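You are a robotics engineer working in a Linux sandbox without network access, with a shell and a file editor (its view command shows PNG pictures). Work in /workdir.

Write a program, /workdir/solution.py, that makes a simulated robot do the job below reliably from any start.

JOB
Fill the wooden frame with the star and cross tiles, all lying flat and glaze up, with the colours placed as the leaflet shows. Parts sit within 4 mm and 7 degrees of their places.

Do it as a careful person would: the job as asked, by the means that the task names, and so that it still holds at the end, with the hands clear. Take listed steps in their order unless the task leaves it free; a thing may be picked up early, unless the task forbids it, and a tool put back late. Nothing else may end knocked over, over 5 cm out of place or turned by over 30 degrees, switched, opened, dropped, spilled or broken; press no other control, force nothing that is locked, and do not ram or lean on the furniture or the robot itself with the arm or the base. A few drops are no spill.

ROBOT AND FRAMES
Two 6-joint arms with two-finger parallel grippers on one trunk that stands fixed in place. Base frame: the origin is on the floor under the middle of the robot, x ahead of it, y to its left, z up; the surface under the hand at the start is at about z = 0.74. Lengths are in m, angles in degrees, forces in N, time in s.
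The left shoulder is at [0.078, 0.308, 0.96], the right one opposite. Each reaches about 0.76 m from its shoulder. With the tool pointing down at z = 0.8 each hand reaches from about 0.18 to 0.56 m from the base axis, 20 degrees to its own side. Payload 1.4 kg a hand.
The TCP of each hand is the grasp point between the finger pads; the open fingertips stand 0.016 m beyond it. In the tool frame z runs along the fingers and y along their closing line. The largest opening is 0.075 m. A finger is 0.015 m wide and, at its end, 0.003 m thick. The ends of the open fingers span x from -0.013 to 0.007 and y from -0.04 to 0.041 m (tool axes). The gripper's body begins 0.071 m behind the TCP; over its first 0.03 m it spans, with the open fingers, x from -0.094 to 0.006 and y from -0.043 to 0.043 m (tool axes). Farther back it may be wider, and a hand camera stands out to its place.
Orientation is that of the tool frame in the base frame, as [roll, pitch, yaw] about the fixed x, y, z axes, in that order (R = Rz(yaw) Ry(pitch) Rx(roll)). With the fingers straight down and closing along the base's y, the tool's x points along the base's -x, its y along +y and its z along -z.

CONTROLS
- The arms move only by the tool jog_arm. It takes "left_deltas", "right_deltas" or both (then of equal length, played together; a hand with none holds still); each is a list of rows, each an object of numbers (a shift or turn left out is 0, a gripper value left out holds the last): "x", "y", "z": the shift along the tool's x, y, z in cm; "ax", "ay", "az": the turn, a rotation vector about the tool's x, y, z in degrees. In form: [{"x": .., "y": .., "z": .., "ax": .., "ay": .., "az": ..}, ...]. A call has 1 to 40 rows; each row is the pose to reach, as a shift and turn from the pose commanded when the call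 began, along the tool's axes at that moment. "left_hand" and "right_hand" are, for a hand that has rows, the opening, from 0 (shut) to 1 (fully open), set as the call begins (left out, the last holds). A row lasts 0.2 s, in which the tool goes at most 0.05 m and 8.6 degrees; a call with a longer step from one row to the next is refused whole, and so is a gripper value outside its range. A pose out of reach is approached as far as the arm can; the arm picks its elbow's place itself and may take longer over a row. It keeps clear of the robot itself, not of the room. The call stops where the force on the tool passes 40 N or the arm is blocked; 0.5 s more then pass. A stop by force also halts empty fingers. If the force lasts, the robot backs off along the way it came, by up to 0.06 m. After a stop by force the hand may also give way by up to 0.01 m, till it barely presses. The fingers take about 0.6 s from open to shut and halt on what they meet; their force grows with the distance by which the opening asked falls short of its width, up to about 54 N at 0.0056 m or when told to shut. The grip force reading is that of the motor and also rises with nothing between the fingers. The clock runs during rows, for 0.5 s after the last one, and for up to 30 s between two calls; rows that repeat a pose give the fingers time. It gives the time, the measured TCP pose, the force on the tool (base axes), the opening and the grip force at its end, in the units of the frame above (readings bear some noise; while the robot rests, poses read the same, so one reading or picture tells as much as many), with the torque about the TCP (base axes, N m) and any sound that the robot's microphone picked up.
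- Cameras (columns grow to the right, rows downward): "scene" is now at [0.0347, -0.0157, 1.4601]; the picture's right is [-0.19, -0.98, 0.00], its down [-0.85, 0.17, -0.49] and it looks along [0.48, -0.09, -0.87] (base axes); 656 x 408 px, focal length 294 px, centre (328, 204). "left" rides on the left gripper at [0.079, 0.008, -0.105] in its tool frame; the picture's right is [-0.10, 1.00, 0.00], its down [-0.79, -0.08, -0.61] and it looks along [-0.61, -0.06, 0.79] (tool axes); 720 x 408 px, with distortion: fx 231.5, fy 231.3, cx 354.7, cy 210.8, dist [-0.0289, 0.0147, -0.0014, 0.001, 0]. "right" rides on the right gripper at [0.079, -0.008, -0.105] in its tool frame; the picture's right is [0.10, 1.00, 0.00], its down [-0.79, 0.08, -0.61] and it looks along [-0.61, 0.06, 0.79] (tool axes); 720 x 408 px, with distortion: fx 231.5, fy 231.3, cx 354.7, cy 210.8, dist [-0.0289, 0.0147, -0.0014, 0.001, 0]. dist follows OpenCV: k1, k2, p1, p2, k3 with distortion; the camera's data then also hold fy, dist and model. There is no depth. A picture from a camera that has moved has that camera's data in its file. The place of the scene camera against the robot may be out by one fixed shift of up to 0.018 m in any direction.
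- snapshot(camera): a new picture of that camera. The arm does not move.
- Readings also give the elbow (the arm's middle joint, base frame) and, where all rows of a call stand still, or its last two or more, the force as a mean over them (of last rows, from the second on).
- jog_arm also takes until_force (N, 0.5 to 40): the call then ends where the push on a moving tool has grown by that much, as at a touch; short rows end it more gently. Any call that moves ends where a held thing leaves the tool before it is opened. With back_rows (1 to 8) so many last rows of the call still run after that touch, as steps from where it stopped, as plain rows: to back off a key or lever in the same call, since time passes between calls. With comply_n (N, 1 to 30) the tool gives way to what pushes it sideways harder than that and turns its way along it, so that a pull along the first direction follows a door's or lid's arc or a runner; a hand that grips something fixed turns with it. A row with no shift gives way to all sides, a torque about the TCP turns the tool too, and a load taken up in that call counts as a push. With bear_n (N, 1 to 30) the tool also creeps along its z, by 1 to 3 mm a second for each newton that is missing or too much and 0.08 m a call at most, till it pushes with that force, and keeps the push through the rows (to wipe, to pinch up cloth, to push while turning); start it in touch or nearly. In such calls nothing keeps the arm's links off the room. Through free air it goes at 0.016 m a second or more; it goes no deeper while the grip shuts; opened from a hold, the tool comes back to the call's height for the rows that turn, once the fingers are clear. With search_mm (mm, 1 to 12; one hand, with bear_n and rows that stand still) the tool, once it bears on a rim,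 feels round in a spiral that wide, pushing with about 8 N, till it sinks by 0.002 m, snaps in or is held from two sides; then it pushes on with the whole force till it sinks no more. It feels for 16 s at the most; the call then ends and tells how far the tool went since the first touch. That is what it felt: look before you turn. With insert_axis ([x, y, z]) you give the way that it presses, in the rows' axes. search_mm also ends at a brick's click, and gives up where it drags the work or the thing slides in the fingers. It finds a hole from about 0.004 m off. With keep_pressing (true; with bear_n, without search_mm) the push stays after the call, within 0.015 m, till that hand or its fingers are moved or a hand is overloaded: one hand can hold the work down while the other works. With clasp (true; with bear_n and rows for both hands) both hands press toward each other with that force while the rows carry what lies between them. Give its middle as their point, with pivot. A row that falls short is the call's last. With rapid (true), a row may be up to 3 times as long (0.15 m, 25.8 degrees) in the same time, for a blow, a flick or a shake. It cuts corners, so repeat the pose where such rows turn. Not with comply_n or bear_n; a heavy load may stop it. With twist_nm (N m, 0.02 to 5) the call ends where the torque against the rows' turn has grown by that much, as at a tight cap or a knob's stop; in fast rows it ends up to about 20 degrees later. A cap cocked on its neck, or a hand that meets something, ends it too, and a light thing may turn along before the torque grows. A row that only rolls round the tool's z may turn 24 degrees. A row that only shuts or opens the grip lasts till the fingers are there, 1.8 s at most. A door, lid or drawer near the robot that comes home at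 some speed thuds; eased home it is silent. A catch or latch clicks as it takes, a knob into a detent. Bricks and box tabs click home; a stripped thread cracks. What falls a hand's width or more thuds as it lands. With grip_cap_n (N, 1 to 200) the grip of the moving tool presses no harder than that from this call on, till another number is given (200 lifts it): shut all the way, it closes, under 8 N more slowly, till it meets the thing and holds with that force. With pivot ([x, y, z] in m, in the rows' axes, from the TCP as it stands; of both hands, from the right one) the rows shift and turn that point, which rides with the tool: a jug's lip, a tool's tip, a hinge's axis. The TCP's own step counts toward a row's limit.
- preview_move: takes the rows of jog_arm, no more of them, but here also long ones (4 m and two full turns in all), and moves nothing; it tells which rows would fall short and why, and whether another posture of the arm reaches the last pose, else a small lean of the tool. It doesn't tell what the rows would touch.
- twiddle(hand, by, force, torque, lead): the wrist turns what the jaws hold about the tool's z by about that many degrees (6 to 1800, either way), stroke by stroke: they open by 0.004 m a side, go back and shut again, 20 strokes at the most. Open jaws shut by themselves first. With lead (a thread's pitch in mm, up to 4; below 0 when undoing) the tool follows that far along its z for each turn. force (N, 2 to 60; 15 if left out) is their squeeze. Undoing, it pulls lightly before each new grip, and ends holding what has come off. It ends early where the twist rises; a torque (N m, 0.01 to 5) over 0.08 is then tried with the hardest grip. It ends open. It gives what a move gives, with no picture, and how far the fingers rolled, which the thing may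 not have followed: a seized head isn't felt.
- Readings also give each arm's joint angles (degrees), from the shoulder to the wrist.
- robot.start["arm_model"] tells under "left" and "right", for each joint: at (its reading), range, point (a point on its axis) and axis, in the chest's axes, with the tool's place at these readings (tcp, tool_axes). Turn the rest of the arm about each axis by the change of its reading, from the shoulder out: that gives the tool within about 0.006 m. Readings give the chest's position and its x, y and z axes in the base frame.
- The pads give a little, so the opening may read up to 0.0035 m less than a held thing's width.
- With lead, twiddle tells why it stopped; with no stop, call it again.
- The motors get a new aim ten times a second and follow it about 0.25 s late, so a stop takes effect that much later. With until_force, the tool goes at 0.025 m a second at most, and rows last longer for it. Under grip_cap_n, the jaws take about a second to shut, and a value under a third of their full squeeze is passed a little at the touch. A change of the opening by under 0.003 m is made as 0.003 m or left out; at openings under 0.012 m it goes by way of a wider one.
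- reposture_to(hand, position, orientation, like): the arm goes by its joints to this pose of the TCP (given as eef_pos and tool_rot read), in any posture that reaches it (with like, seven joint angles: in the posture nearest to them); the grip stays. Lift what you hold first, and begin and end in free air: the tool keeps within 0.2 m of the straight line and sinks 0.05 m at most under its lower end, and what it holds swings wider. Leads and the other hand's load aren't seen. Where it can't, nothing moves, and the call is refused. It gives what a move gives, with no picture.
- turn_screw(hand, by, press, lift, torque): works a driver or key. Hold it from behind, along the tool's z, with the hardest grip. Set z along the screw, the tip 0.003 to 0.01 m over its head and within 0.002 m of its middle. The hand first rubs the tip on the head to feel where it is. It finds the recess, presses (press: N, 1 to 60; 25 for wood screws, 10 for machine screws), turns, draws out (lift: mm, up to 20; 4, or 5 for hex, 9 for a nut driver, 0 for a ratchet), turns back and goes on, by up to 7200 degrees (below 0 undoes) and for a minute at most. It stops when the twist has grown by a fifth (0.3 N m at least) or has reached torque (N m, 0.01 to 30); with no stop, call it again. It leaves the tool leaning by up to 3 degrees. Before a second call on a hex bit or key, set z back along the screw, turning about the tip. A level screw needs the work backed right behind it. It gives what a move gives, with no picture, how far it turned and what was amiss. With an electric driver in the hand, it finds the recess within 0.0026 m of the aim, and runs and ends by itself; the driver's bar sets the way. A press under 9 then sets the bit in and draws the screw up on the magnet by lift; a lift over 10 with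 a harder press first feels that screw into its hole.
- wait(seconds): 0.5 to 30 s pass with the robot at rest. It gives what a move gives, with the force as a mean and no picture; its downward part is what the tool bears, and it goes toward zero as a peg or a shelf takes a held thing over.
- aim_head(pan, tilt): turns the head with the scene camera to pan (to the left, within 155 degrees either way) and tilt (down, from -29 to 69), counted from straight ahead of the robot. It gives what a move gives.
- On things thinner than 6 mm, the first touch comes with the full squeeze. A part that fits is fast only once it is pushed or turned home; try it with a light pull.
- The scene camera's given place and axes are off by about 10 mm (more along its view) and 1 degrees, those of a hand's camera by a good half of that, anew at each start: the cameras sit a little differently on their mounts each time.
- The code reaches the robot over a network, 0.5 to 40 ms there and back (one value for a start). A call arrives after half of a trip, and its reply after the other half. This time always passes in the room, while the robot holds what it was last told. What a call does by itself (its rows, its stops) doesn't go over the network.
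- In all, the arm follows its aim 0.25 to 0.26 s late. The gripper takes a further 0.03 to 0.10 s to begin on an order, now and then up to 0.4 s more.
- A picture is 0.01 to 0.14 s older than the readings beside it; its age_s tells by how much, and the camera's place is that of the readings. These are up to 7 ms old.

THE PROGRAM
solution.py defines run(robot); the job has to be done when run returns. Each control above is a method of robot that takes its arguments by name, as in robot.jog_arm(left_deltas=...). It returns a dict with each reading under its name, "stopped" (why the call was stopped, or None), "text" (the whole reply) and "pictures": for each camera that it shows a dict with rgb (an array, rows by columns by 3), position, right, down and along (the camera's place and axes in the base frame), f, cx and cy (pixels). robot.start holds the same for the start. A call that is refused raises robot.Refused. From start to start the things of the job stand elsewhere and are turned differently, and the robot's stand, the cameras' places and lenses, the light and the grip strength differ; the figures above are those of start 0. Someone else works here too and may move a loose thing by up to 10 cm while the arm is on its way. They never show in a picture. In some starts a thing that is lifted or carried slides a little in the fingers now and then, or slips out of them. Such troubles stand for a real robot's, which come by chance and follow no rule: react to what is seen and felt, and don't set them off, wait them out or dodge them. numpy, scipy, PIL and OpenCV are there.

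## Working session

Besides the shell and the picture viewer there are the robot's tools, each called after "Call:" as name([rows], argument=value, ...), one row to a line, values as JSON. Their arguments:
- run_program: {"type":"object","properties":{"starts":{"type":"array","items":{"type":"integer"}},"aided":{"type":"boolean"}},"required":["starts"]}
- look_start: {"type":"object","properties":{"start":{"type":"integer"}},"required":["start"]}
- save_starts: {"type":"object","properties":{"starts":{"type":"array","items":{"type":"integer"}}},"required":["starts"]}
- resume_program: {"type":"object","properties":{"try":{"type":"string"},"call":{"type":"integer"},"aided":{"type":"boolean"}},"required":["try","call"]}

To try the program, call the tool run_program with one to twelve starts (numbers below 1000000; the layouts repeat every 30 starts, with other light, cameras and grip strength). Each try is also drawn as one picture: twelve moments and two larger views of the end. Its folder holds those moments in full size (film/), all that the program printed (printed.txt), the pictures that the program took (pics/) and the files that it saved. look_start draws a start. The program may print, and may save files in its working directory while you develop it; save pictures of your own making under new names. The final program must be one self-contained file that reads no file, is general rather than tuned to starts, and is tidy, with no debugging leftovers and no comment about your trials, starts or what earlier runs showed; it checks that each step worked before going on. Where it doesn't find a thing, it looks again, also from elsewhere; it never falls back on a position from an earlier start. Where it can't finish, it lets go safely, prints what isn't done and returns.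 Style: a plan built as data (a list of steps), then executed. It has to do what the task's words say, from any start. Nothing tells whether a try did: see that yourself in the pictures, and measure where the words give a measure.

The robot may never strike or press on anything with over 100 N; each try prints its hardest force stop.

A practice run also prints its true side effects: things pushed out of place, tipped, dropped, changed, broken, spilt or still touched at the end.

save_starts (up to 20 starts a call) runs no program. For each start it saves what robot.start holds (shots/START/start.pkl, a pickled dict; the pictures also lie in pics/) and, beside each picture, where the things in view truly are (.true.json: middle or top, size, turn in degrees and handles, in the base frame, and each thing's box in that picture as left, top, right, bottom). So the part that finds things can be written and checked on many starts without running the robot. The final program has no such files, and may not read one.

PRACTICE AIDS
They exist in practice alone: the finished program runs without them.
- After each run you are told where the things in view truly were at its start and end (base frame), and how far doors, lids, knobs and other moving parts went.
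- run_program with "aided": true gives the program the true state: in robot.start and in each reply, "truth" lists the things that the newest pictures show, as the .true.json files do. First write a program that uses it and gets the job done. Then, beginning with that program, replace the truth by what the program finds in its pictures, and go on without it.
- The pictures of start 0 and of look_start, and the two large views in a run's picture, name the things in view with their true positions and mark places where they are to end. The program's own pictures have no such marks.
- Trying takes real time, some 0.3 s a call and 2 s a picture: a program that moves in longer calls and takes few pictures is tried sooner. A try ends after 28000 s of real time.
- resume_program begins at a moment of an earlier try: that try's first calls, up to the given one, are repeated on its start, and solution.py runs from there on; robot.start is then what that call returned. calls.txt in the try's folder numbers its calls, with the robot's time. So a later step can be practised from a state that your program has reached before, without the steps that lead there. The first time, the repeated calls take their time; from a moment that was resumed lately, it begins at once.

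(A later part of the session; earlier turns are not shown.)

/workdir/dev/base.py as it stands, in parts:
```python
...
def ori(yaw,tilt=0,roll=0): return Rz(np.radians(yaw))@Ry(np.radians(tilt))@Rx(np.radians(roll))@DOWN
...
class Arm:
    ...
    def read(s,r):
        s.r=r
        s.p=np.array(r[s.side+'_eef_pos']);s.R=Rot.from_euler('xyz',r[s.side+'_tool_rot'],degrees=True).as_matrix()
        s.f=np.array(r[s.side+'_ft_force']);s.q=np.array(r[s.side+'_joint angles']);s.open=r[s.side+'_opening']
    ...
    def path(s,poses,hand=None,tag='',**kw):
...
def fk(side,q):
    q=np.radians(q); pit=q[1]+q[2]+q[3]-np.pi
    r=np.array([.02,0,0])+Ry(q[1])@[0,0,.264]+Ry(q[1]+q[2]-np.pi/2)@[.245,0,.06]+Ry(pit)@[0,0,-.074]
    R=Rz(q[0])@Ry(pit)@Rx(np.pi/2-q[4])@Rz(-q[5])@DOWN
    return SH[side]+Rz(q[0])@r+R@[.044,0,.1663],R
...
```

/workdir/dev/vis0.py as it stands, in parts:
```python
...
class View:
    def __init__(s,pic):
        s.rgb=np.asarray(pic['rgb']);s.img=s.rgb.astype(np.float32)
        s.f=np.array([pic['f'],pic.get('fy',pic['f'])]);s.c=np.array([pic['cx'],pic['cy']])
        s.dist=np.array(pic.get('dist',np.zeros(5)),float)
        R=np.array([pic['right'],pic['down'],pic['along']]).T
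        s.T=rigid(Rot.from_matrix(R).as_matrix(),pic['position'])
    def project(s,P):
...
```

```bash
mkdir -p /workdir/src; cd /workdir; cat > src/a_geometry.py <<'E'
"""Lays the star and cross tiles into the wooden frame, in the order and colours of the leaflet.

The arms are soft and their readings are some millimetres off, so every grip and every insertion is steered by
the hand's own camera: edge models of the frame, the tiles and the fingers are fitted to its pictures.
Lengths are in metres and angles in radians; poses are 4 x 4 matrices.
"""
from dataclasses import dataclass

import cv2
import numpy as np
from numpy.linalg import inv, norm
from scipy.spatial.transform import Rotation

MM = 0.001
DEG = np.pi / 180


# ---------------------------------------------------------------- poses

def rigid(rotation=np.eye(3), shift=(0, 0, 0)):
    pose = np.eye(4)
    pose[:3, :3], pose[:3, 3] = rotation, shift
    return pose


def twist(motion):
    """The pose given by a shift and a rotation vector."""
    motion = np.array(motion, float)
    return rigid(cv2.Rodrigues(motion[3:])[0], motion[:3])


def untwist(pose):
    return np.r_[pose[:3, 3], Rotation.from_matrix(pose[:3, :3]).as_rotvec()]


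def shift(x=0.0, y=0.0, z=0.0):
    return rigid(shift=(x, y, z))


def turn(axis, angle):
    return twist(np.eye(6)[3 + "xyz".index(axis)] * angle)


def planar(x, y, yaw, z=0.0):
    return twist([x, y, z, 0, 0, yaw])


def heading(pose):
    return np.arctan2(pose[1, 0], pose[0, 0])


def lean(pose):
    return np.arccos(np.clip(pose[2, 2], -1, 1))


def level(pose, z):
    """The same place and heading, but flat and at height z."""
    return planar(pose[0, 3], pose[1, 3], heading(pose), z)


def apply(pose, points):
    return points @ pose[:3, :3].T + pose[:3, 3]


def apart(a, b):
    return norm(a[:2, 3] - b[:2, 3])


def wrap(angle, period=2 * np.pi):
    return (angle + period / 2) % period - period / 2


# ---------------------------------------------------------------- the parts
# Each part has its origin on its lattice point, at the height of the glaze.

TABLE = 0.74
TRAY = TABLE + 6 * MM
THICK = 17 * MM
FRAME_TOP = TABLE + 35 * MM
RIM = -8 * MM
OUTER, INNER = (82.3 * MM, 114.4 * MM), (64.5 * MM, 96.5 * MM)
S = 32 * MM
A = S / np.sqrt(2)
B = S - A
FACE_INSET = 0.7 * MM


def raised(polygon, z=0.0):
    return np.c_[polygon, np.full(len(polygon), z)]


def fourfold(quarter):
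    return np.vstack([apply(turn("z", k * np.pi / 2), raised(quarter))[:, :2] for k in range(4)])


def rectangle(x, y):
    return np.array([(-x, -y), (x, -y), (x, y), (-x, y)])


def inset(polygon, by):
    along = np.roll(polygon, -1, 0) - polygon
    after = along[:, ::-1] * [-1, 1] / norm(along, axis=1)[:, None]
    before = np.roll(after, 1, 0)
    return polygon + by * (after + before) / (1 + (after * before).sum(1))[:, None]


def along_lines(starts, ends, spacing):
    """Edge samples: rows of a point and the edge's direction there."""
    rows = []
    for a, b in zip(np.array(starts, float), np.array(ends, float)):
        count = max(1, round(norm(b - a) / spacing) - 1)
        rows += [np.r_[a + (b - a) * k / (count + 1), (b - a) / norm(b - a)] for k in range(1, count + 1)]
    return np.array(rows)


def around(corners, spacing):
    return along_lines(corners, np.roll(corners, -1, 0), spacing)


OUTLINE = {kind: raised(inset(np.array(polygon), FACE_INSET)) for kind, polygon in {
    "star": fourfold([(S, 0), (A, B), (A, A), (B, A)]),
    "cross": fourfold([(S, 0), (A, B), (B, B), (B, A)]),
    "half": [(0, S), (0, -S), (B, -A), (B, -B), (A, -B), (S, 0), (A, B), (B, B), (B, A)],
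    "corner": [(0, 0), (S, 0), (A, B), (B, B), (B, A), (0, S)],
}.items()}
CORNERS = [apply(planar(x, y, k * np.pi / 2), OUTLINE["corner"]) for k, (x, y) in enumerate(rectangle(2 * S, 3 * S))]
SYMMETRY = {"star": np.pi / 4, "cross": np.pi / 2, "half": 2 * np.pi, "frame": np.pi}
EDGES = {kind: around(OUTLINE[kind], 2 * MM) for kind in ("star", "cross", "half")}
EDGES["frame"] = np.vstack([around(raised(rectangle(*size), RIM), 4 * MM) for size in (OUTER, INNER)]
                           + [around(corner, 2.5 * MM) for corner in CORNERS])
E
cat > src/b_vision.py <<'E'


# ---------------------------------------------------------------- pictures

class View:
    """A picture, its camera, and a mask of the pixels that the hand covers."""

    def __init__(self, picture):
        self.image = np.asarray(picture["rgb"], np.float32)
        self.focus = np.array([picture["f"], picture.get("fy", picture["f"])])
        self.centre = np.array([picture["cx"], picture["cy"]])
        self.distortion = picture.get("dist", np.zeros(5))
        axes = np.transpose([picture["right"], picture["down"], picture["along"]])
        self.pose = rigid(Rotation.from_matrix(axes).as_matrix(), picture["position"])
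        self.free = np.ones(self.image.shape[:2], np.float32)

    def project(self, points):
        """Pixels of points that are given in the camera's axes."""
        depth = np.maximum(points[..., 2], 0.01)
        x, y = np.clip(points[..., 0] / depth, -3, 3), np.clip(points[..., 1] / depth, -3, 3)
        k1, k2, p1, p2, k3 = self.distortion
        r2 = x * x + y * y
        k = 1 + r2 * (k1 + r2 * (k2 + r2 * k3))
        bent = [x * k + 2 * p1 * x * y + p2 * (r2 + 2 * x * x), y * k + p1 * (r2 + 2 * y * y) + 2 * p2 * x * y]
        return np.stack(bent, -1) * self.focus + self.centre

    def pixels(self, points):
        return self.project(apply(inv(self.pose), points))

    def colours(self, pixels):
        return cv2.remap(self.image, pixels.astype(np.float32), None, cv2.INTER_CUBIC, borderMode=cv2.BORDER_REPLICATE)

    def shows(self, pixels):
        return cv2.remap(self.free, pixels.astype(np.float32), None, cv2.INTER_LINEAR) > 0.99

    def cover(self, points, margin):
        """Masks the convex hull of points that are given in the camera's axes."""
        hull = cv2.convexHull(self.project(points).round().astype(np.int32))
        cv2.fillConvexPoly(self.free, hull, 0)
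        cv2.polylines(self.free, [hull], True, 0, 2 * margin)


def ground_grid(middle, reach, cell, z):
    """Points of a level plane, indexed by x and y."""
    steps = [np.arange(-r, r + cell / 2, cell) for r in np.broadcast_to(reach, 2)]
    x, y = np.meshgrid(middle[0] + steps[0], middle[1] + steps[1], indexing="ij")
    return np.stack([x, y, np.full_like(x, z)], -1)


def search(view, kind, grid, yaws, count):
    """The best poses of a part lying flat in the grid's plane, by the directions of the edges seen there."""
    cell = grid[1, 0, 0] - grid[0, 0, 0]
    pixels = view.pixels(grid)
    top = cv2.GaussianBlur(view.colours(pixels), (0, 0), 0.8)
    dx, dy = np.gradient(top, axis=(0, 1)) / (cv2.blur(top.mean(2), (9, 9))[..., None] + 25)
    field = ((dx + 1j * dy) ** 2).sum(2) / ((dx * dx + dy * dy).sum(2) + 0.04 ** 2) * view.shows(pixels)
    field = np.dstack([field.real, field.imag]).astype(np.float32)
    edges = EDGES[kind]
    half = int(norm(edges[:, :2], axis=1).max() / cell) + 2
    field = np.pad(field, ((half, half), (half, half), (0, 0)))
    best, best_yaw = np.zeros(grid.shape[:2]), np.zeros(grid.shape[:2])
    for yaw in yaws:
        cells = (apply(turn("z", yaw), edges[:, :3])[:, :2] / cell).round().astype(int) + half
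        doubled = 2 * (np.arctan2(edges[:, 4], edges[:, 3]) + yaw + np.pi / 2)
        template = np.zeros((2 * half + 1, 2 * half + 1, 2), np.float32)
        np.add.at(template, tuple(cells.T), np.c_[np.cos(doubled), np.sin(doubled)] / len(edges))
        score = cv2.matchTemplate(field, template, cv2.TM_CCORR)
        best_yaw[score > best], best = yaw, np.maximum(score, best)
    peaks = np.argwhere((best >= cv2.dilate(best, np.ones((7, 7)))) & (best > 0.2))
    peaks = sorted(map(tuple, peaks), key=lambda at: -best[at])[:count]
    return [planar(*grid[at][:2], best_yaw[at], grid[at][2]) for at in peaks]


def all_yaws(kind, step=5 * DEG):
    return np.arange(0, SYMMETRY[kind], step)


def edge_offsets(view, pixels, along, width):
    """The three strongest edges across each sample within width pixels: their offsets and their qualities."""
    steps = np.arange(-width - 1.5, width + 1.6, 0.5)
    line = pixels[:, None] + steps[None, :, None] * (along[:, None, ::-1] * [-1, 1])
    profile = sum(view.colours(line + k * along[:, None]) for k in (-1, 0, 1)) / 3
    profile /= profile.mean((1, 2), keepdims=True) + 25
    slope = norm(profile[:, 4:] - profile[:, :-4] + profile[:, 3:-1] - profile[:, 1:-3], axis=2)
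    before, at, after = slope[:, :-2], slope[:, 1:-1], slope[:, 2:]
    strength = np.where((at > before) & (at >= after), at, 0)
    offsets = steps[3:-3] + 0.25 * (before - after) / np.minimum(before - 2 * at + after, -1e-9)
    strongest = np.argsort(-strength, 1)[:, :3]
    strength, offsets = np.take_along_axis(strength, strongest, 1), np.take_along_axis(offsets, strongest, 1)
    return np.where(strength > 0, offsets, 0), strength ** 2 / (strength ** 2 + 0.2 ** 2)


@dataclass
class Fit:
    pose: np.ndarray        # of the part, in the camera's axes
    amounts: np.ndarray     # of the free motions
    spread: np.ndarray      # their covariance
    score: float            # mean quality of the edges found, 0 to 1
    seen: float             # share of the samples that is in sight


FINE, WIDE = (4, 2.5, 2), (12, 8, 5, 3, 2, 2)


def fit(view, edges, pose, freedom, widths, start=None):
    """Fits edge samples to the picture, from the part's pose in the camera's axes.

    The columns of freedom are the motions (in the part's axes) that are expected as one standard deviation.
    """
    amounts = np.zeros(freedom.shape[1]) if start is None else start
    for width in widths:
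        now = pose @ twist(freedom @ amounts)
        points = apply(now, edges[:, :3])
        pixels = view.project(points)
        shown = view.shows(pixels[None])[0]
        if shown.sum() < 12:
            return Fit(now, amounts, np.eye(len(amounts)), 0.0, 0.0)
        points, pixels = points[shown], pixels[shown]
        along = view.project(points + 0.1 * MM * edges[shown, 3:] @ now[:3, :3].T) - pixels
        along /= norm(along, axis=1)[:, None] + 1e-12
        across = along[:, ::-1] * [-1, 1] * view.focus / points[:, 2:]
        pull = np.c_[across, -(across * points[:, :2]).sum(1) / points[:, 2]] @ now[:3, :3]
        jacobian = np.c_[pull, np.cross(edges[shown, :3], pull)] @ freedom
        offsets, quality = edge_offsets(view, pixels, along, width)
        step = np.zeros(len(amounts))
        for blur in np.geomspace(width / 2, max(width / 5, 0.5), 5):
            match = quality * np.exp(-0.5 * ((offsets - (jacobian @ step)[:, None]) / blur) ** 2)
            weights = match / (match.sum(1, keepdims=True) + 0.15) / max(blur, 0.8) ** 2
            information = jacobian.T @ (jacobian * weights.sum(1)[:, None]) + np.eye(len(amounts))
            step = np.linalg.solve(information, jacobian.T @ (weights * offsets).sum(1) - amounts)
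        amounts = amounts + step
    return Fit(pose @ twist(freedom @ amounts), amounts, inv(information), match.max(1).mean(), shown.mean())


def merit(found):
    return found.score * min(1.0, found.seen + 0.4) - 0.002 * found.amounts @ found.amounts


def best_fit(view, edges, pose, freedom, tries, enough=0.75):
    """The best of several fits that begin at scattered poses."""
    scatter = np.random.default_rng(0).normal(size=(tries, freedom.shape[1]))
    best = fit(view, edges, pose, freedom, FINE)
    for start in [None, *scatter]:
        best = max(best, fit(view, edges, pose, freedom, WIDE, start), key=merit)
        if merit(best) > enough:
            break
    return best


def loose(x=0.0, y=0.0, z=0.0, tilt=0.0, yaw=0.0):
    """Freedom of a part, in millimetres and degrees."""
    return np.diag([x * MM, y * MM, z * MM, tilt * DEG, tilt * DEG, yaw * DEG])
E
cat > dev/lib.py <<'E'
import json,glob,pickle,sys,os,time
def src(*names):
    return '\n'.join(open('/workdir/src/'+f).read() for f in sorted(os.listdir('/workdir/src')) if f.endswith('.py') and (not names or f[0] in names))
exec(src(*os.environ.get('PARTS','')))
np.set_printoptions(precision=2,suppress=True,linewidth=200)
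def load(f):
    d=json.load(open(f.replace('.png','.json')));d['rgb']=cv2.imread(f)[:,:,::-1].copy();return View(d)
def overlay(v,items,sc=2,box=None,flip=True):
    im=cv2.resize(v.image[:,:,::-1].astype(np.uint8),None,fx=sc,fy=sc,interpolation=cv2.INTER_CUBIC);allp=[]
    for edges,pose,col in items:
        px=v.project(apply(pose,edges[:,:3]));ok=v.shows(px[None])[0];allp.append(px)
        for p,o in zip(px,ok):
            cv2.circle(im,tuple(((p+.5)*sc*16-8).astype(int).tolist()),int(6*sc) if o else 6,col if o else (128,128,128),-1,cv2.LINE_AA,4)
    if box=='auto':
        a=np.vstack(allp);box=np.r_[np.maximum(a.min(0)-20,0),a.max(0)+20]
    if box is not None:
        b=(np.array(box)*sc).astype(int);im=im[b[1]:b[3],b[0]:b[2]]
    return im[::-1,::-1].copy() if flip else im
def label(im,t): cv2.putText(im,t,(4,16),0,.5,(0,0,0),3);cv2.putText(im,t,(4,16),0,.5,(0,255,255),1);return im
def sheet(ims,f,cols=2):
    h=max(i.shape[0] for i in ims);w=max(i.shape[1] for i in ims)
    ims=[np.pad(i,((0,h-i.shape[0]),(0,w-i.shape[1]),(0,0))) for i in ims]
    while len(ims)%cols: ims.append(np.zeros_like(ims[0]))
    cv2.imwrite(f,np.vstack([np.hstack(ims[i:i+cols]) for i in range(0,len(ims),cols)]))
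E
cat > dev/t1.py <<'E'
exec(open('/workdir/dev/lib.py').read())
ims=[]
for s in range(30):
    d=pickle.load(open(f'shots/{s}/start.pkl','rb'));v=View(d['pictures']['scene'])
    tr=[t for t in json.load(open(glob.glob(f'shots/{s}/pics/*scene.true.json')[0]))['things'] if t['name']=='tile frame'][0]
    t=time.time();g=ground_grid((.5,0),(.3,.4),2.5*MM,FRAME_TOP+RIM)
    c=search(v,'frame',g,all_yaws('frame',3*DEG),4);t1=time.time()-t
    fs=[fit(v,EDGES['frame'],inv(v.pose)@level(p,FRAME_TOP),loose(10,10,12,1,4),(3,2,2)) for p in c]
    b=max(fs,key=merit);W=v.pose@b.pose
    print(s,'%.1fs'%t1,np.array([f.score for f in fs]),'err',(W[:3,3]-[*tr['centre'][:2],FRAME_TOP])*1000,'%.1f'%(wrap(heading(W)-(tr['yaw']+90)*DEG,np.pi)/DEG))
    ims.append(label(overlay(v,[(EDGES['frame'],b.pose,(0,0,255))],2,'auto',False),str(s)))
sheet(ims,'dev/a.png',6)
E
python3 dev/t1.py
```

```text
0 0.4s [0.84 0.52 0.54 0.42] err [ 5.85 -8.84 14.87] 0.2
1 0.4s [0.81 0.58 0.5  0.56] err [ -4.61 -10.28  -7.36] -1.0
2 0.4s [0.83 0.61 0.59 0.53] err [ 5.44 14.51  0.43] 0.4
3 0.4s [0.82 0.59 0.58 0.59] err [-9.27  1.11 -3.58] -0.7
4 0.4s [0.79 0.41 0.49 0.47] err [ 8.01  0.42 16.09] 0.4
5 0.4s [0.84 0.57 0.62 0.52] err [28.27 -3.76 18.85] -0.4
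6 0.4s [0.81 0.51 0.55 0.41] err [ 4.93 10.33 12.07] -0.2
7 0.4s [0.83 0.58 0.49 0.54] err [ 11.5 -14.1  16.5] 0.4
8 0.4s [0.76 0.55 0.48 0.35] err [ 6.1   7.81 12.35] -0.9
9 0.4s [0.85 0.62 0.58 0.55] err [ 8.62 -6.17  7.55] 0.6
10 0.4s [0.77 0.42 0.46 0.39] err [13.27  6.06 10.39] 0.6
11 0.4s [0.77 0.51 0.56 0.48] err [-5.14 14.06 -0.66] -0.1
12 0.4s [0.83 0.55 0.59 0.55] err [-11.57  -9.79   6.41] -0.3
13 0.4s [0.79 0.53 0.58 0.52] err [11.62 -2.39 11.69] -0.7
14 0.4s [0.83 0.59 0.54 0.52] err [ 3.14 23.31  1.18] 0.4
15 0.4s [0.82 0.45 0.59 0.47] err [-18.42  12.58  15.55] -0.2
16 0.4s [0.76 0.47 0.44 0.34] err [-22.4    7.15  11.22] 1.1
17 0.4s [0.73 0.49 0.42 0.5 ] err [-8.54  9.23 23.26] 0.7
18 0.4s [0.83 0.45 0.55 0.31] err [-8.75  0.58  5.02] -0.5
19 0.4s [0.8  0.57 0.51 0.46] err [-8.47 15.03 -1.14] -0.2
20 0.4s [0.57 0.62 0.48 0.43] err [ 18.97   0.03 -13.07] 0.1
21 0.4s [0.78 0.57 0.42 0.51] err [ 10.34 -12.82  -4.98] 1.0
22 0.4s [0.81 0.52 0.46 0.4 ] err [ 9.1  24.38 -3.36] 0.2
23 0.4s [0.83 0.5  0.55 0.4 ] err [-14.25 -15.84  21.75] 0.6
24 0.4s [0.82 0.4  0.55 0.5 ] err [17.45 19.61  8.82] 0.9
25 0.4s [0.88 0.56 0.55 0.58] err [7.07 5.99 9.94] 0.9
26 0.4s [0.78 0.46 0.41 0.55] err [12.96  3.61  2.19] 0.0
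27 0.4s [0.81 0.51 0.4  0.41] err [-0.25 -7.3  20.06] 0.1
28 0.5s [0.77 0.54 0.5  0.53] err [ 5.76 -6.74  0.8 ] -0.1
29 0.5s [0.77 0.62 0.55 0.56] err [-3.23 -4.99  2.33] -0.6
```

```bash
cd /workdir; sed -n 1,25p dev/geo2.py; python3 - <<'E'
import pickle,numpy as np
from scipy.spatial.transform import Rotation as Rot
np.set_printoptions(precision=4,suppress=True,linewidth=200)
for h in ('left','right'):
    X=[]
    for s in range(30):
        d=pickle.load(open(f'shots/{s}/start.pkl','rb'));p=d['pictures'][h]
        R=Rot.from_euler('xyz',d[h+'_tool_rot'],degrees=True).as_matrix()
        X.append(np.r_[R.T@(np.array(p['position'])-d[h+'_eef_pos']),Rot.from_matrix(R.T@np.array([p['right'],p['down'],p['along']]).T).as_rotvec()])
    print(np.mean(X,0),np.std(X,0))
print([ (np.round(pickle.load(open(f'shots/{s}/start.pkl','rb'))['left_eef_pos'],2).tolist(),np.round(pickle.load(open(f'shots/{s}/start.pkl','rb'))['right_eef_pos'],2).tolist()) for s in range(30)])
E
```

```text
import sys,glob,pickle; sys.path.insert(0,'dev')
from vis0 import *
np.set_printoptions(precision=2,suppress=True,linewidth=200)
d0=pickle.load(open('shots/0/start.pkl','rb'))
def tool(r,s): return rigid(Rot.from_euler('xyz',r[s+'_tool_rot'],degrees=True).as_matrix(),r[s+'_eef_pos'])
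X={s:inv(tool(d0,s))@View(d0['pictures'][s]).T for s in('left','right')}
def tri(a,b):
    v=load('runs/005_start4/pics/004_left.png');K=np.array([[v.f[0],0,v.c[0]],[0,v.f[1],v.c[1]],[0,0,1]])
    ra,rb=[X['left'][:3,:3]@np.r_[cv2.undistortPoints(np.array([[p]],float),K,v.dist)[0,0],1] for p in(a,b)]
    t=np.linalg.lstsq(np.c_[ra,-rb],[0,-.0375,0],rcond=None)[0]
    return (X['left'][:3,3]+t[1]*rb)*1000
if __name__=='__main__':
  for a,b in (((284,195),(343,190.5)),((265,222),(333,217)),((192,292),(282,286)),((181,308),(277,303))): print(tri(a,b))
  v=load('runs/005_start4/pics/004_left.png');K=np.array([[v.f[0],0,v.c[0]],[0,v.f[1],v.c[1]],[0,0,1]])
  for p,y in (((292,208),-1),((289.5,331),-1),((288,195.5),-1),((405.5,198),1),((418.5,302),1),((406,186),1),((239,289),-1),((272,334),-1)):
    r=X['left'][:3,:3]@np.r_[cv2.undistortPoints(np.array([[p]],float),K,v.dist)[0,0],1]
    print(p,(X['left'][:3,3]+r*(y*.0375-0.0043-X['left'][1,3])/r[1])*1000)
[ 0.0792  0.0077 -0.1043 -0.4967 -0.5472  1.6016] [0.0004 0.0002 0.0003 0.001  0.0012 0.0011]
[ 0.0792 -0.0078 -0.1048 -0.5338 -0.4839  1.4154] [0.0004 0.0005 0.0002 0.0009 0.0009 0.0011]
[([0.29, 0.42, 1.0], [0.34, -0.2, 0.96]), ([0.3, 0.15, 0.99], [0.3, -0.14, 0.96]), ([0.29, 0.42, 0.96], [0.23, -0.5, 0.96]), ([0.26, 0.47, 1.01], [0.31, -0.12, 0.96]), ([0.29, 0.55, 0.96], [0.28, -0.43, 0.96]), ([0.27, 0.45, 0.96], [0.29, -0.16, 1.01]), ([0.26, 0.47, 0.99], [0.27, -0.46, 0.96]), ([0.3, 0.41, 0.96], [0.32, -0.24, 0.96]), ([0.24, 0.49, 0.96], [0.28, -0.44, 0.96]), ([0.32, 0.11, 0.96], [0.34, -0.19, 0.96]), ([0.31, 0.13, 1.0], [0.34, -0.19, 0.96]), ([0.28, 0.43, 0.99], [0.34, -0.25, 0.96]), ([0.27, 0.44, 0.96], [0.34, -0.2, 0.96]), ([0.33, 0.21, 0.96], [0.31, -0.11, 0.96]), ([0.28, 0.45, 0.96], [0.25, -0.48, 0.96]), ([0.35, 0.23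, 0.96], [0.28, -0.44, 0.99]), ([0.3, 0.15, 0.96], [0.27, -0.45, 0.96]), ([0.3, 0.4, 0.96], [0.28, -0.18, 1.03]), ([0.29, 0.43, 1.0], [0.36, -0.22, 0.96]), ([0.27, 0.44, 0.96], [0.33, -0.22, 0.96]), ([0.3, 0.4, 0.96], [0.33, -0.3, 1.01]), ([0.31, 0.12, 0.96], [0.27, -0.45, 0.96]), ([0.34, 0.19, 0.96], [0.28, -0.44, 0.96]), ([0.27, 0.46, 0.98], [0.26, -0.47, 1.02]), ([0.27, 0.45, 0.96], [0.25, -0.47, 0.96]), ([0.28, 0.44, 1.02], [0.25, -0.48, 0.96]), ([0.29, 0.16, 1.02], [0.28, -0.44, 0.96]), ([0.29, 0.42, 0.98], [0.23, -0.5, 0.96]), ([0.31, 0.13, 0.96], [0.26, -0.46, 0.96]), ([0.3, 0.14, 1.01], [0.31, -0.12, 0.96])]
```

```bash
cd /workdir; cat > src/c_arm.py <<'E'


# ---------------------------------------------------------------- the arms

SHOULDER = {"left": np.array([0.06, 0.3, 0.96]), "right": np.array([0.06, -0.3, 0.96])}
UPPER_ARM, FOREARM, WRIST = 0.264, (0.245, 0.06), 0.074
HAND = np.array([0.044, 0, 0.1663])
DOWN = turn("y", np.pi)
JOINT_LOW = np.array([-120, -80, 34, -83, 20, -112]) * DEG
JOINT_HIGH = np.array([120, 110, 165, 83, 160, 112]) * DEG
FRICTION = np.array([0.38, 1.35, 0.75, 0.55, 0.55, 0.55]) * DEG
FULL_OPENING = 75 * MM
TIP = 14.8 * MM

# One finger in the tool's axes, y counted from its pad: its sections at the tip, at the knee and at the root.
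FINGER = np.array([[(6.14, 2.33, 13.54), (6.14, 0, 13.54), (-6.59, 0, 15.11), (-6.59, 2.3, 15.11)],
                   [(7.16, 6.51, -14.44), (7.16, 0, -14.44), (-27.1, 0, -14.44), (-27.1, 5, -14.44)],
                   [(7.86, 24.5, -59.0), (7.86, 0, -59.0), (-57.9, 0, -59.0), (-57.9, 10, -59.0)]]) * MM
HAND_BODY = np.vstack([raised(rectangle(10 * MM, 62 * MM), z) for z in (-52 * MM, -90 * MM)])


def fingers(opening):
    return [(FINGER + [0, opening / 2, 0]) * [1, side, 1] for side in (1, -1)]


def finger_edges(opening):
    lines = []
    for tip, knee, root in fingers(opening):
        lines += [(tip[0], knee[0]), (knee[0], (knee[0] + 2 * root[0]) / 3), (tip[2], (knee[2] + root[2]) / 2),
                  (tip[1], tip[2])]
    return along_lines(*zip(*lines), 2 * MM)


def hand_pose(x, y, z, yaw, tilt):
    """The tool pose with the fingertips at x, y, z; with a tilt above 0 they point ahead."""
    return planar(x, y, yaw, z) @ turn("y", -tilt) @ DOWN @ shift(z=-TIP)


def forward(side, q):
    upper = shift(*SHOULDER[side]) @ turn("z", q[0]) @ shift(x=0.02) @ turn("y", q[1]) @ shift(z=UPPER_ARM)
    fore = turn("y", q[2] - np.pi / 2) @ shift(x=FOREARM[0], z=FOREARM[1]) @ turn("y", q[3] - np.pi / 2)
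    return upper @ fore @ shift(z=-WRIST) @ turn("x", np.pi / 2 - q[4]) @ turn("z", -q[5]) @ DOWN @ shift(*HAND)


def backward(side, pose):
    """The joint angles for a tool pose; beyond reach they are those of the straight arm."""
    x, y, z = apply(pose, -HAND) - SHOULDER[side]
    swing = np.arctan2(y, x)
    hand = turn("z", -swing) @ pose @ DOWN
    roll, pitch = np.arcsin(hand[1, 2]), np.arctan2(hand[0, 2], hand[2, 2])
    spin = heading(turn("x", roll) @ turn("y", -pitch) @ hand)
    out, up = np.hypot(x, y) - 0.02 + WRIST * np.sin(pitch), z + WRIST * np.cos(pitch)
    fore = norm(FOREARM)
    span = np.clip(np.hypot(out, up), 0.05, UPPER_ARM + fore - 1e-6)
    shoulder = np.pi / 2 - np.arctan2(up, out) - np.arccos((UPPER_ARM ** 2 + span ** 2 - fore ** 2) / (2 * UPPER_ARM * span))
    elbow = np.pi + np.arctan2(*FOREARM[::-1]) - np.arccos((UPPER_ARM ** 2 + fore ** 2 - span ** 2) / (2 * UPPER_ARM * fore))
    return np.array([swing, shoulder, elbow, np.pi + pitch - shoulder - elbow, np.pi / 2 + roll, -spin])


def joint_room(side, pose):
    """How far the joint that is nearest to its limit keeps from it."""
    q = backward(side, pose)
    return min((q - JOINT_LOW).min(), (JOINT_HIGH - q).min())


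def carried(pose, motions):
    """Motions (columns of shift and turn) in the axes that pose maps to."""
    turns = pose[:3, :3] @ motions[3:]
    return np.vstack([pose[:3, :3] @ motions[:3] + np.cross(pose[:3, 3], turns.T).T, turns])


def between(a, b, step, swing):
    """Poses on the straight way from a to b, with b."""
    motion = untwist(inv(a) @ b)
    count = int(max(norm(motion[:3]) / step, norm(motion[3:]) / swing)) + 1
    return [a @ twist(motion * k / count) for k in range(1, count + 1)]


class Arm:
    """One arm with its camera. It learns its joints' friction and the error of their readings as it works."""

    def __init__(self, robot, side):
        self.robot, self.side = robot, side
        self.lead = np.array([FRICTION, -FRICTION])         # how far the command must run ahead, going up and down
        self.error = np.zeros(6)                            # true joint angles less those read
        self.doubt = np.diag(np.array([0.3, 2, 2, 2.5, 2.5, 0.3]) * DEG) ** 2
        self.mounts = []                                    # the camera's place on the tool, as the robot gives it
        self.camera = None                                  # and as found from the fingers
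        self.frame = None                                   # where this arm sees the frame
        self.note(robot.start)
        self.synchronise()

    @property
    def tool(self):
        return forward(self.side, self.joints + self.error)

    def note(self, reply):
        turned = Rotation.from_euler("xyz", reply[self.side + "_tool_rot"], degrees=True)
        self.read = rigid(turned.as_matrix(), reply[self.side + "_eef_pos"])
        self.joints = backward(self.side, self.read)
        self.opening = reply[self.side + "_opening"]

    def synchronise(self):
        """Makes the commanded pose, which rows count from, a known one."""
        self.aim = self.read
        angles = Rotation.from_matrix(self.aim[:3, :3]).as_euler("xyz", degrees=True)
        self.note(self.robot.reposture_to(hand=self.side, position=self.aim[:3, 3].tolist(), orientation=angles.tolist()))

    def motions(self):
        """The tool's motion, in its own axes, for each joint."""
        q, back = self.joints + self.error, inv(self.tool)
        return np.transpose([untwist(back @ forward(self.side, q + 1e-5 * one)) / 1e-5 for one in np.eye(6)])

    def command(self, poses, opening=None):
        rows = []
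        for last, pose in zip([self.aim, *poses], poses):
            rows += between(last, pose, 0.048, 8.4 * DEG)
        for first in range(0, len(rows), 40):
            motions = [untwist(inv(self.aim) @ row) * np.repeat([100, 1 / DEG], 3) for row in rows[first:first + 40]]
            order = {self.side + "_deltas": [dict(zip(("x", "y", "z", "ax", "ay", "az"), m.tolist())) for m in motions]}
            if opening is not None:
                order[self.side + "_hand"] = float(np.clip(opening / FULL_OPENING, 0, 1))
            reply = self.robot.jog_arm(**order)
            self.note(reply)
            self.aim = rows[first:first + 40][-1]
            if reply["stopped"] or "out of reach" in reply["text"]:
                self.synchronise()
                return False
        return True

    def follow(self, path, opening=None, rest=2, learn=True):
        """Runs through joint angles (as read), each joint's command leading by its friction."""
        start, reached = self.joints, self.joints
        order, orders = start + self.lead.mean(0), []
        for q in path:
            moving = abs(q - reached) > 0.03 * DEG
            order = np.where(moving, q + np.where(q > reached, *self.lead), order)
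            reached = np.where(moving, q, reached)
            orders.append(forward(self.side, order))
        done = self.command(orders + orders[-1:] * rest, opening)
        travel = abs(self.joints - start)
        self.doubt = self.doubt + np.diag(np.minimum(travel, 0.2 * DEG) + 0.015 * travel + 0.03 * DEG) ** 2
        if done and learn and rest > 1:
            for joint in np.flatnonzero(abs(reached - start) > 0.1 * DEG):
                way = int(order[joint] < reached[joint])
                lag = self.lead[way, joint] + 0.3 * (reached[joint] - self.joints[joint])
                self.lead[way, joint] = (1 - 2 * way) * np.clip((1 - 2 * way) * lag, 0.3 * FRICTION[joint], 2 * FRICTION[joint])
        return done

    def go(self, *goals, step=0.035, **options):
        """Takes the tool along straight lines through the goals."""
        poses = []
        for last, goal in zip([self.tool, *goals], goals):
            poses += between(last, goal, step, 7 * DEG)
        angles = [np.clip(backward(self.side, pose), JOINT_LOW - 3 * DEG, JOINT_HIGH + 2 * DEG) for pose in poses]
        return self.follow([q - self.error for q in angles], **options)

    def nudge(self, goal, point, slack, **options):
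        """A small move of a point of the tool, made by as few of the heavy joints as the slack in height allows."""
        here = shift(*apply(self.tool, point))
        wanted = untwist(inv(here) @ goal @ inv(self.tool) @ here)
        motions = carried(inv(here) @ self.tool, self.motions())
        weights = 1 / np.array([0.2 * MM, 0.2 * MM, slack, 1.2 * DEG, 1.2 * DEG, 0.3 * DEG])
        for joints in ([3, 4, 5], [0, 3, 4, 5], [1, 3, 4, 5], [0, 1, 3, 4, 5], [0, 1, 2, 3, 4, 5]):
            step = np.zeros(6)
            step[joints] = np.linalg.lstsq(motions[:, joints] * weights[:, None], wanted * weights, rcond=None)[0]
            if abs((motions @ step - wanted) * weights).max() < 1:
                break
        count = int(norm(wanted[:3]) / (8 * MM)) + 1
        return self.follow([self.joints + step * k / count for k in range(1, count + 1)], **options)

    def grip(self, opening):
        """Sets the fingers, with the joints at rest."""
        self.follow([self.joints], opening, rest=4)

    def picture(self):
        view = View(self.robot.snapshot(camera=self.side)["pictures"][self.side])
        self.mounts.append(untwist(inv(self.read) @ view.pose))
        self.given = twist(np.median(self.mounts, 0))
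        self.joints = backward(self.side, view.pose @ inv(self.given))
        return view

    def calibrate(self):
        """Finds the camera's true place on the hand from the fingers' outline; tells whether that worked."""
        freedom, scores = np.diag([4 * MM, 4 * MM, 6 * MM, 0.4 * DEG, 0.4 * DEG, 0.4 * DEG]), []
        for opening in (FULL_OPENING, 45 * MM):
            self.grip(opening)
            view = self.picture()
            camera = self.camera if scores else self.given
            found = best_fit(view, finger_edges(self.opening), inv(camera), carried(camera, freedom), 40, 0.85)
            self.camera, freedom = inv(found.pose), freedom @ np.linalg.cholesky(found.spread)
            scores.append(found.score)
        return min(scores) > 0.65

    def look(self):
        view = self.picture()
        view.pose = self.tool @ self.camera
        for finger in fingers(self.opening):
            for part in (finger[:2], finger[1:]):
                view.cover(apply(inv(self.camera), part.reshape(-1, 3)), 2)
        view.cover(apply(inv(self.camera), HAND_BODY), 4)
        return view

    def freedom(self, pose, own):
        """What a part at this pose may seem to do: its own freedom, and the doubt about the arm."""
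        return np.hstack([own, -carried(inv(pose) @ self.tool, self.motions() @ np.linalg.cholesky(self.doubt))])

    def accept(self, view, found):
        """Takes over what a fit tells about the arm, and gives the part's pose."""
        root = np.linalg.cholesky(self.doubt)
        self.error = self.error + root @ found.amounts[-6:]
        self.doubt = root @ found.spread[-6:, -6:] @ root.T
        view.pose = self.tool @ self.camera
        return view.pose @ found.pose
E
cat > dev/t2.py <<'E'
exec(open('/workdir/dev/lib.py').read())
import importlib.util
sys.path.insert(0,'dev');import base
rng=np.random.default_rng(1)
for k in range(3):
    q=np.array([20,40,80,50,95,30])+rng.normal(size=6)*10
    p,R=base.fk('left',q);T=forward('left',q*DEG);print(abs(T-rigid(R,p)).max(),abs(backward('left',T)/DEG-q).max())
print(hand_pose(.3,0,.8,10*DEG,15*DEG)[:3,:3]-base.ori(10,-15))
class Fake(Arm):
    def __init__(s,side,pic,opening,given):
        s.side=side;s.error=np.zeros(6);s.doubt=np.diag(np.array([0.3, 2, 2, 2.5, 2.5, 0.3]) * DEG) ** 2;s.opening=opening;s.given=s.camera=given;s.pic=pic
    def picture(s):
        v=s.pic();s.joints=backward(s.side,v.pose@inv(s.given));return v
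GIVEN={'left':twist([0.0792,0.0077,-0.1043,-0.4967,-0.5472,1.6016]),'right':twist([0.0792,-0.0078,-0.1048,-0.5338,-0.4839,1.4154])}
ims=[]
for f in ('016_right','018_right','020_right','023_right','026_left','029_left','031_left','014_right'):
    side=f[4:];a=Fake(side,lambda:load(f'runs/004_start4/pics/{f}.png'),.075,GIVEN[side])
    v=a.picture();t=time.time()
    F=best_fit(v,finger_edges(.075),inv(a.given),carried(a.given,np.diag([4*MM,4*MM,6*MM,.4*DEG,.4*DEG,.4*DEG])),40,.85);a.camera=inv(F.pose)
    print(f,'fingers %.2f'%F.score,untwist(inv(a.given)@a.camera)*1000,'%.2fs'%(time.time()-t))
    items=[(finger_edges(.075),F.pose,(255,0,255))]
    v=a.look();t=time.time()
    g=ground_grid(a.tool[:2,3],.2,1.5*MM,TRAY+THICK);c=[]
    for kind in('star','cross','half'):
        for p in search(v,kind,g,all_yaws(kind),10):
            F=fit(v,EDGES[kind],inv(v.pose)@p,a.freedom(p,loose(5,5,2,0,5)),(6,4,2.5,2));c.append((merit(F),kind,F,p))
    c.sort(key=lambda x:-x[0]);keep=[]
    for m,k,F,p in c:
        if all(apart(p,o[3])>.028 for o in keep) and m>.45: keep.append((m,k,F,p))
    print('  %.1fs'%(time.time()-t),[(k,round(m,2),round(F.seen,1)) for m,k,F,p in [(float(m),k,Fit(0,0,0,0,float(F.seen)),p) for m,k,F,p in keep]])
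    items+=[(EDGES[k],F.pose,(0,0,255) if m>.65 else (255,0,0)) for m,k,F,p in keep]
    v.image*= (.7+.3*v.free[...,None])
    ims.append(label(overlay(v,items,1.4,(60,0,660,300)),f))
sheet(ims,'dev/a.png',2)
E
python3 dev/t2.py
```

```text
2.220446049250313e-16 2.842170943040401e-14
1.7694179454963432e-16 7.815970093361102e-14
2.7755575615628914e-16 1.4210854715202004e-14
[[ 0.  0.  0.]
 [ 0.  0.  0.]
 [-0.  0.  0.]]
016_right fingers 0.87 [-2.3391 -2.3364 -1.4313  3.0717  3.3664 -6.4957] 0.01s
  1.1s [('half', 0.84, 1.0), ('half', 0.82, 1.0), ('half', 0.8, 1.0), ('half', 0.74, 1.0), ('half', 0.74, 1.0), ('half', 0.71, 0.8), ('half', 0.6, 1.0)]
018_right fingers 0.86 [-2.3636 -2.3633 -1.4643  2.5813  3.7258 -6.1209] 0.01s
  1.1s [('half', 0.87, 0.9), ('half', 0.83, 1.0), ('half', 0.79, 1.0), ('half', 0.76, 0.8), ('half', 0.73, 1.0), ('half', 0.53, 1.0), ('cross', 0.48, 0.8), ('half', 0.47, 1.0)]
020_right fingers 0.78 [-2.4114 -2.419  -1.5742  1.7983  3.8238 -7.3209] 0.22s
  1.0s [('half', 0.76, 1.0), ('half', 0.68, 0.9), ('half', 0.6, 0.9), ('half', 0.53, 1.0), ('half', 0.51, 1.0)]
023_right fingers 0.84 [-2.2926 -2.4516 -1.8036  0.9999  3.2265 -5.859 ] 0.22s
  1.0s [('half', 0.66, 1.0), ('cross', 0.62, 0.7), ('half', 0.62, 1.0), ('half', 0.59, 1.0), ('half', 0.48, 1.0)]
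026_left fingers 0.89 [ 5.5042 -0.9723 -6.7285  2.0875 -2.5603 -2.5819] 0.02s
  1.0s [('star', 0.87, 1.0), ('star', 0.86, 1.0), ('star', 0.8, 1.0), ('star', 0.72, 0.5), ('star', 0.72, 1.0), ('star', 0.7, 0.4), ('half', 0.56, 1.0), ('half', 0.54, 1.0), ('cross', 0.48, 0.6)]
029_left fingers 0.85 [ 5.7421 -1.0331 -6.7322  1.3979 -4.0266 -2.0312] 0.21s
  1.0s [('star', 0.83, 1.0), ('star', 0.78, 1.0), ('star', 0.77, 1.0), ('star', 0.73, 1.0), ('star', 0.66, 0.5), ('half', 0.56, 1.0), ('half', 0.54, 1.0), ('half', 0.53, 1.0)]
031_left fingers 0.89 [ 5.5102 -1.1428 -6.7864  0.2512 -2.5524 -2.7546] 0.01s
  1.0s [('star', 0.88, 1.0), ('star', 0.86, 1.0), ('star', 0.85, 1.0), ('star', 0.76, 1.0), ('star', 0.76, 0.5), ('cross', 0.66, 1.0), ('half', 0.56, 1.0), ('half', 0.53, 1.0), ('half', 0.49, 1.0)]
014_right fingers 0.88 [-2.1651 -2.3203 -1.6562  2.5504  2.2249 -5.8223] 0.01s
  1.0s [('cross', 0.78, 1.0), ('half', 0.72, 1.0), ('half', 0.51, 1.0), ('half', 0.46, 1.0)]
```

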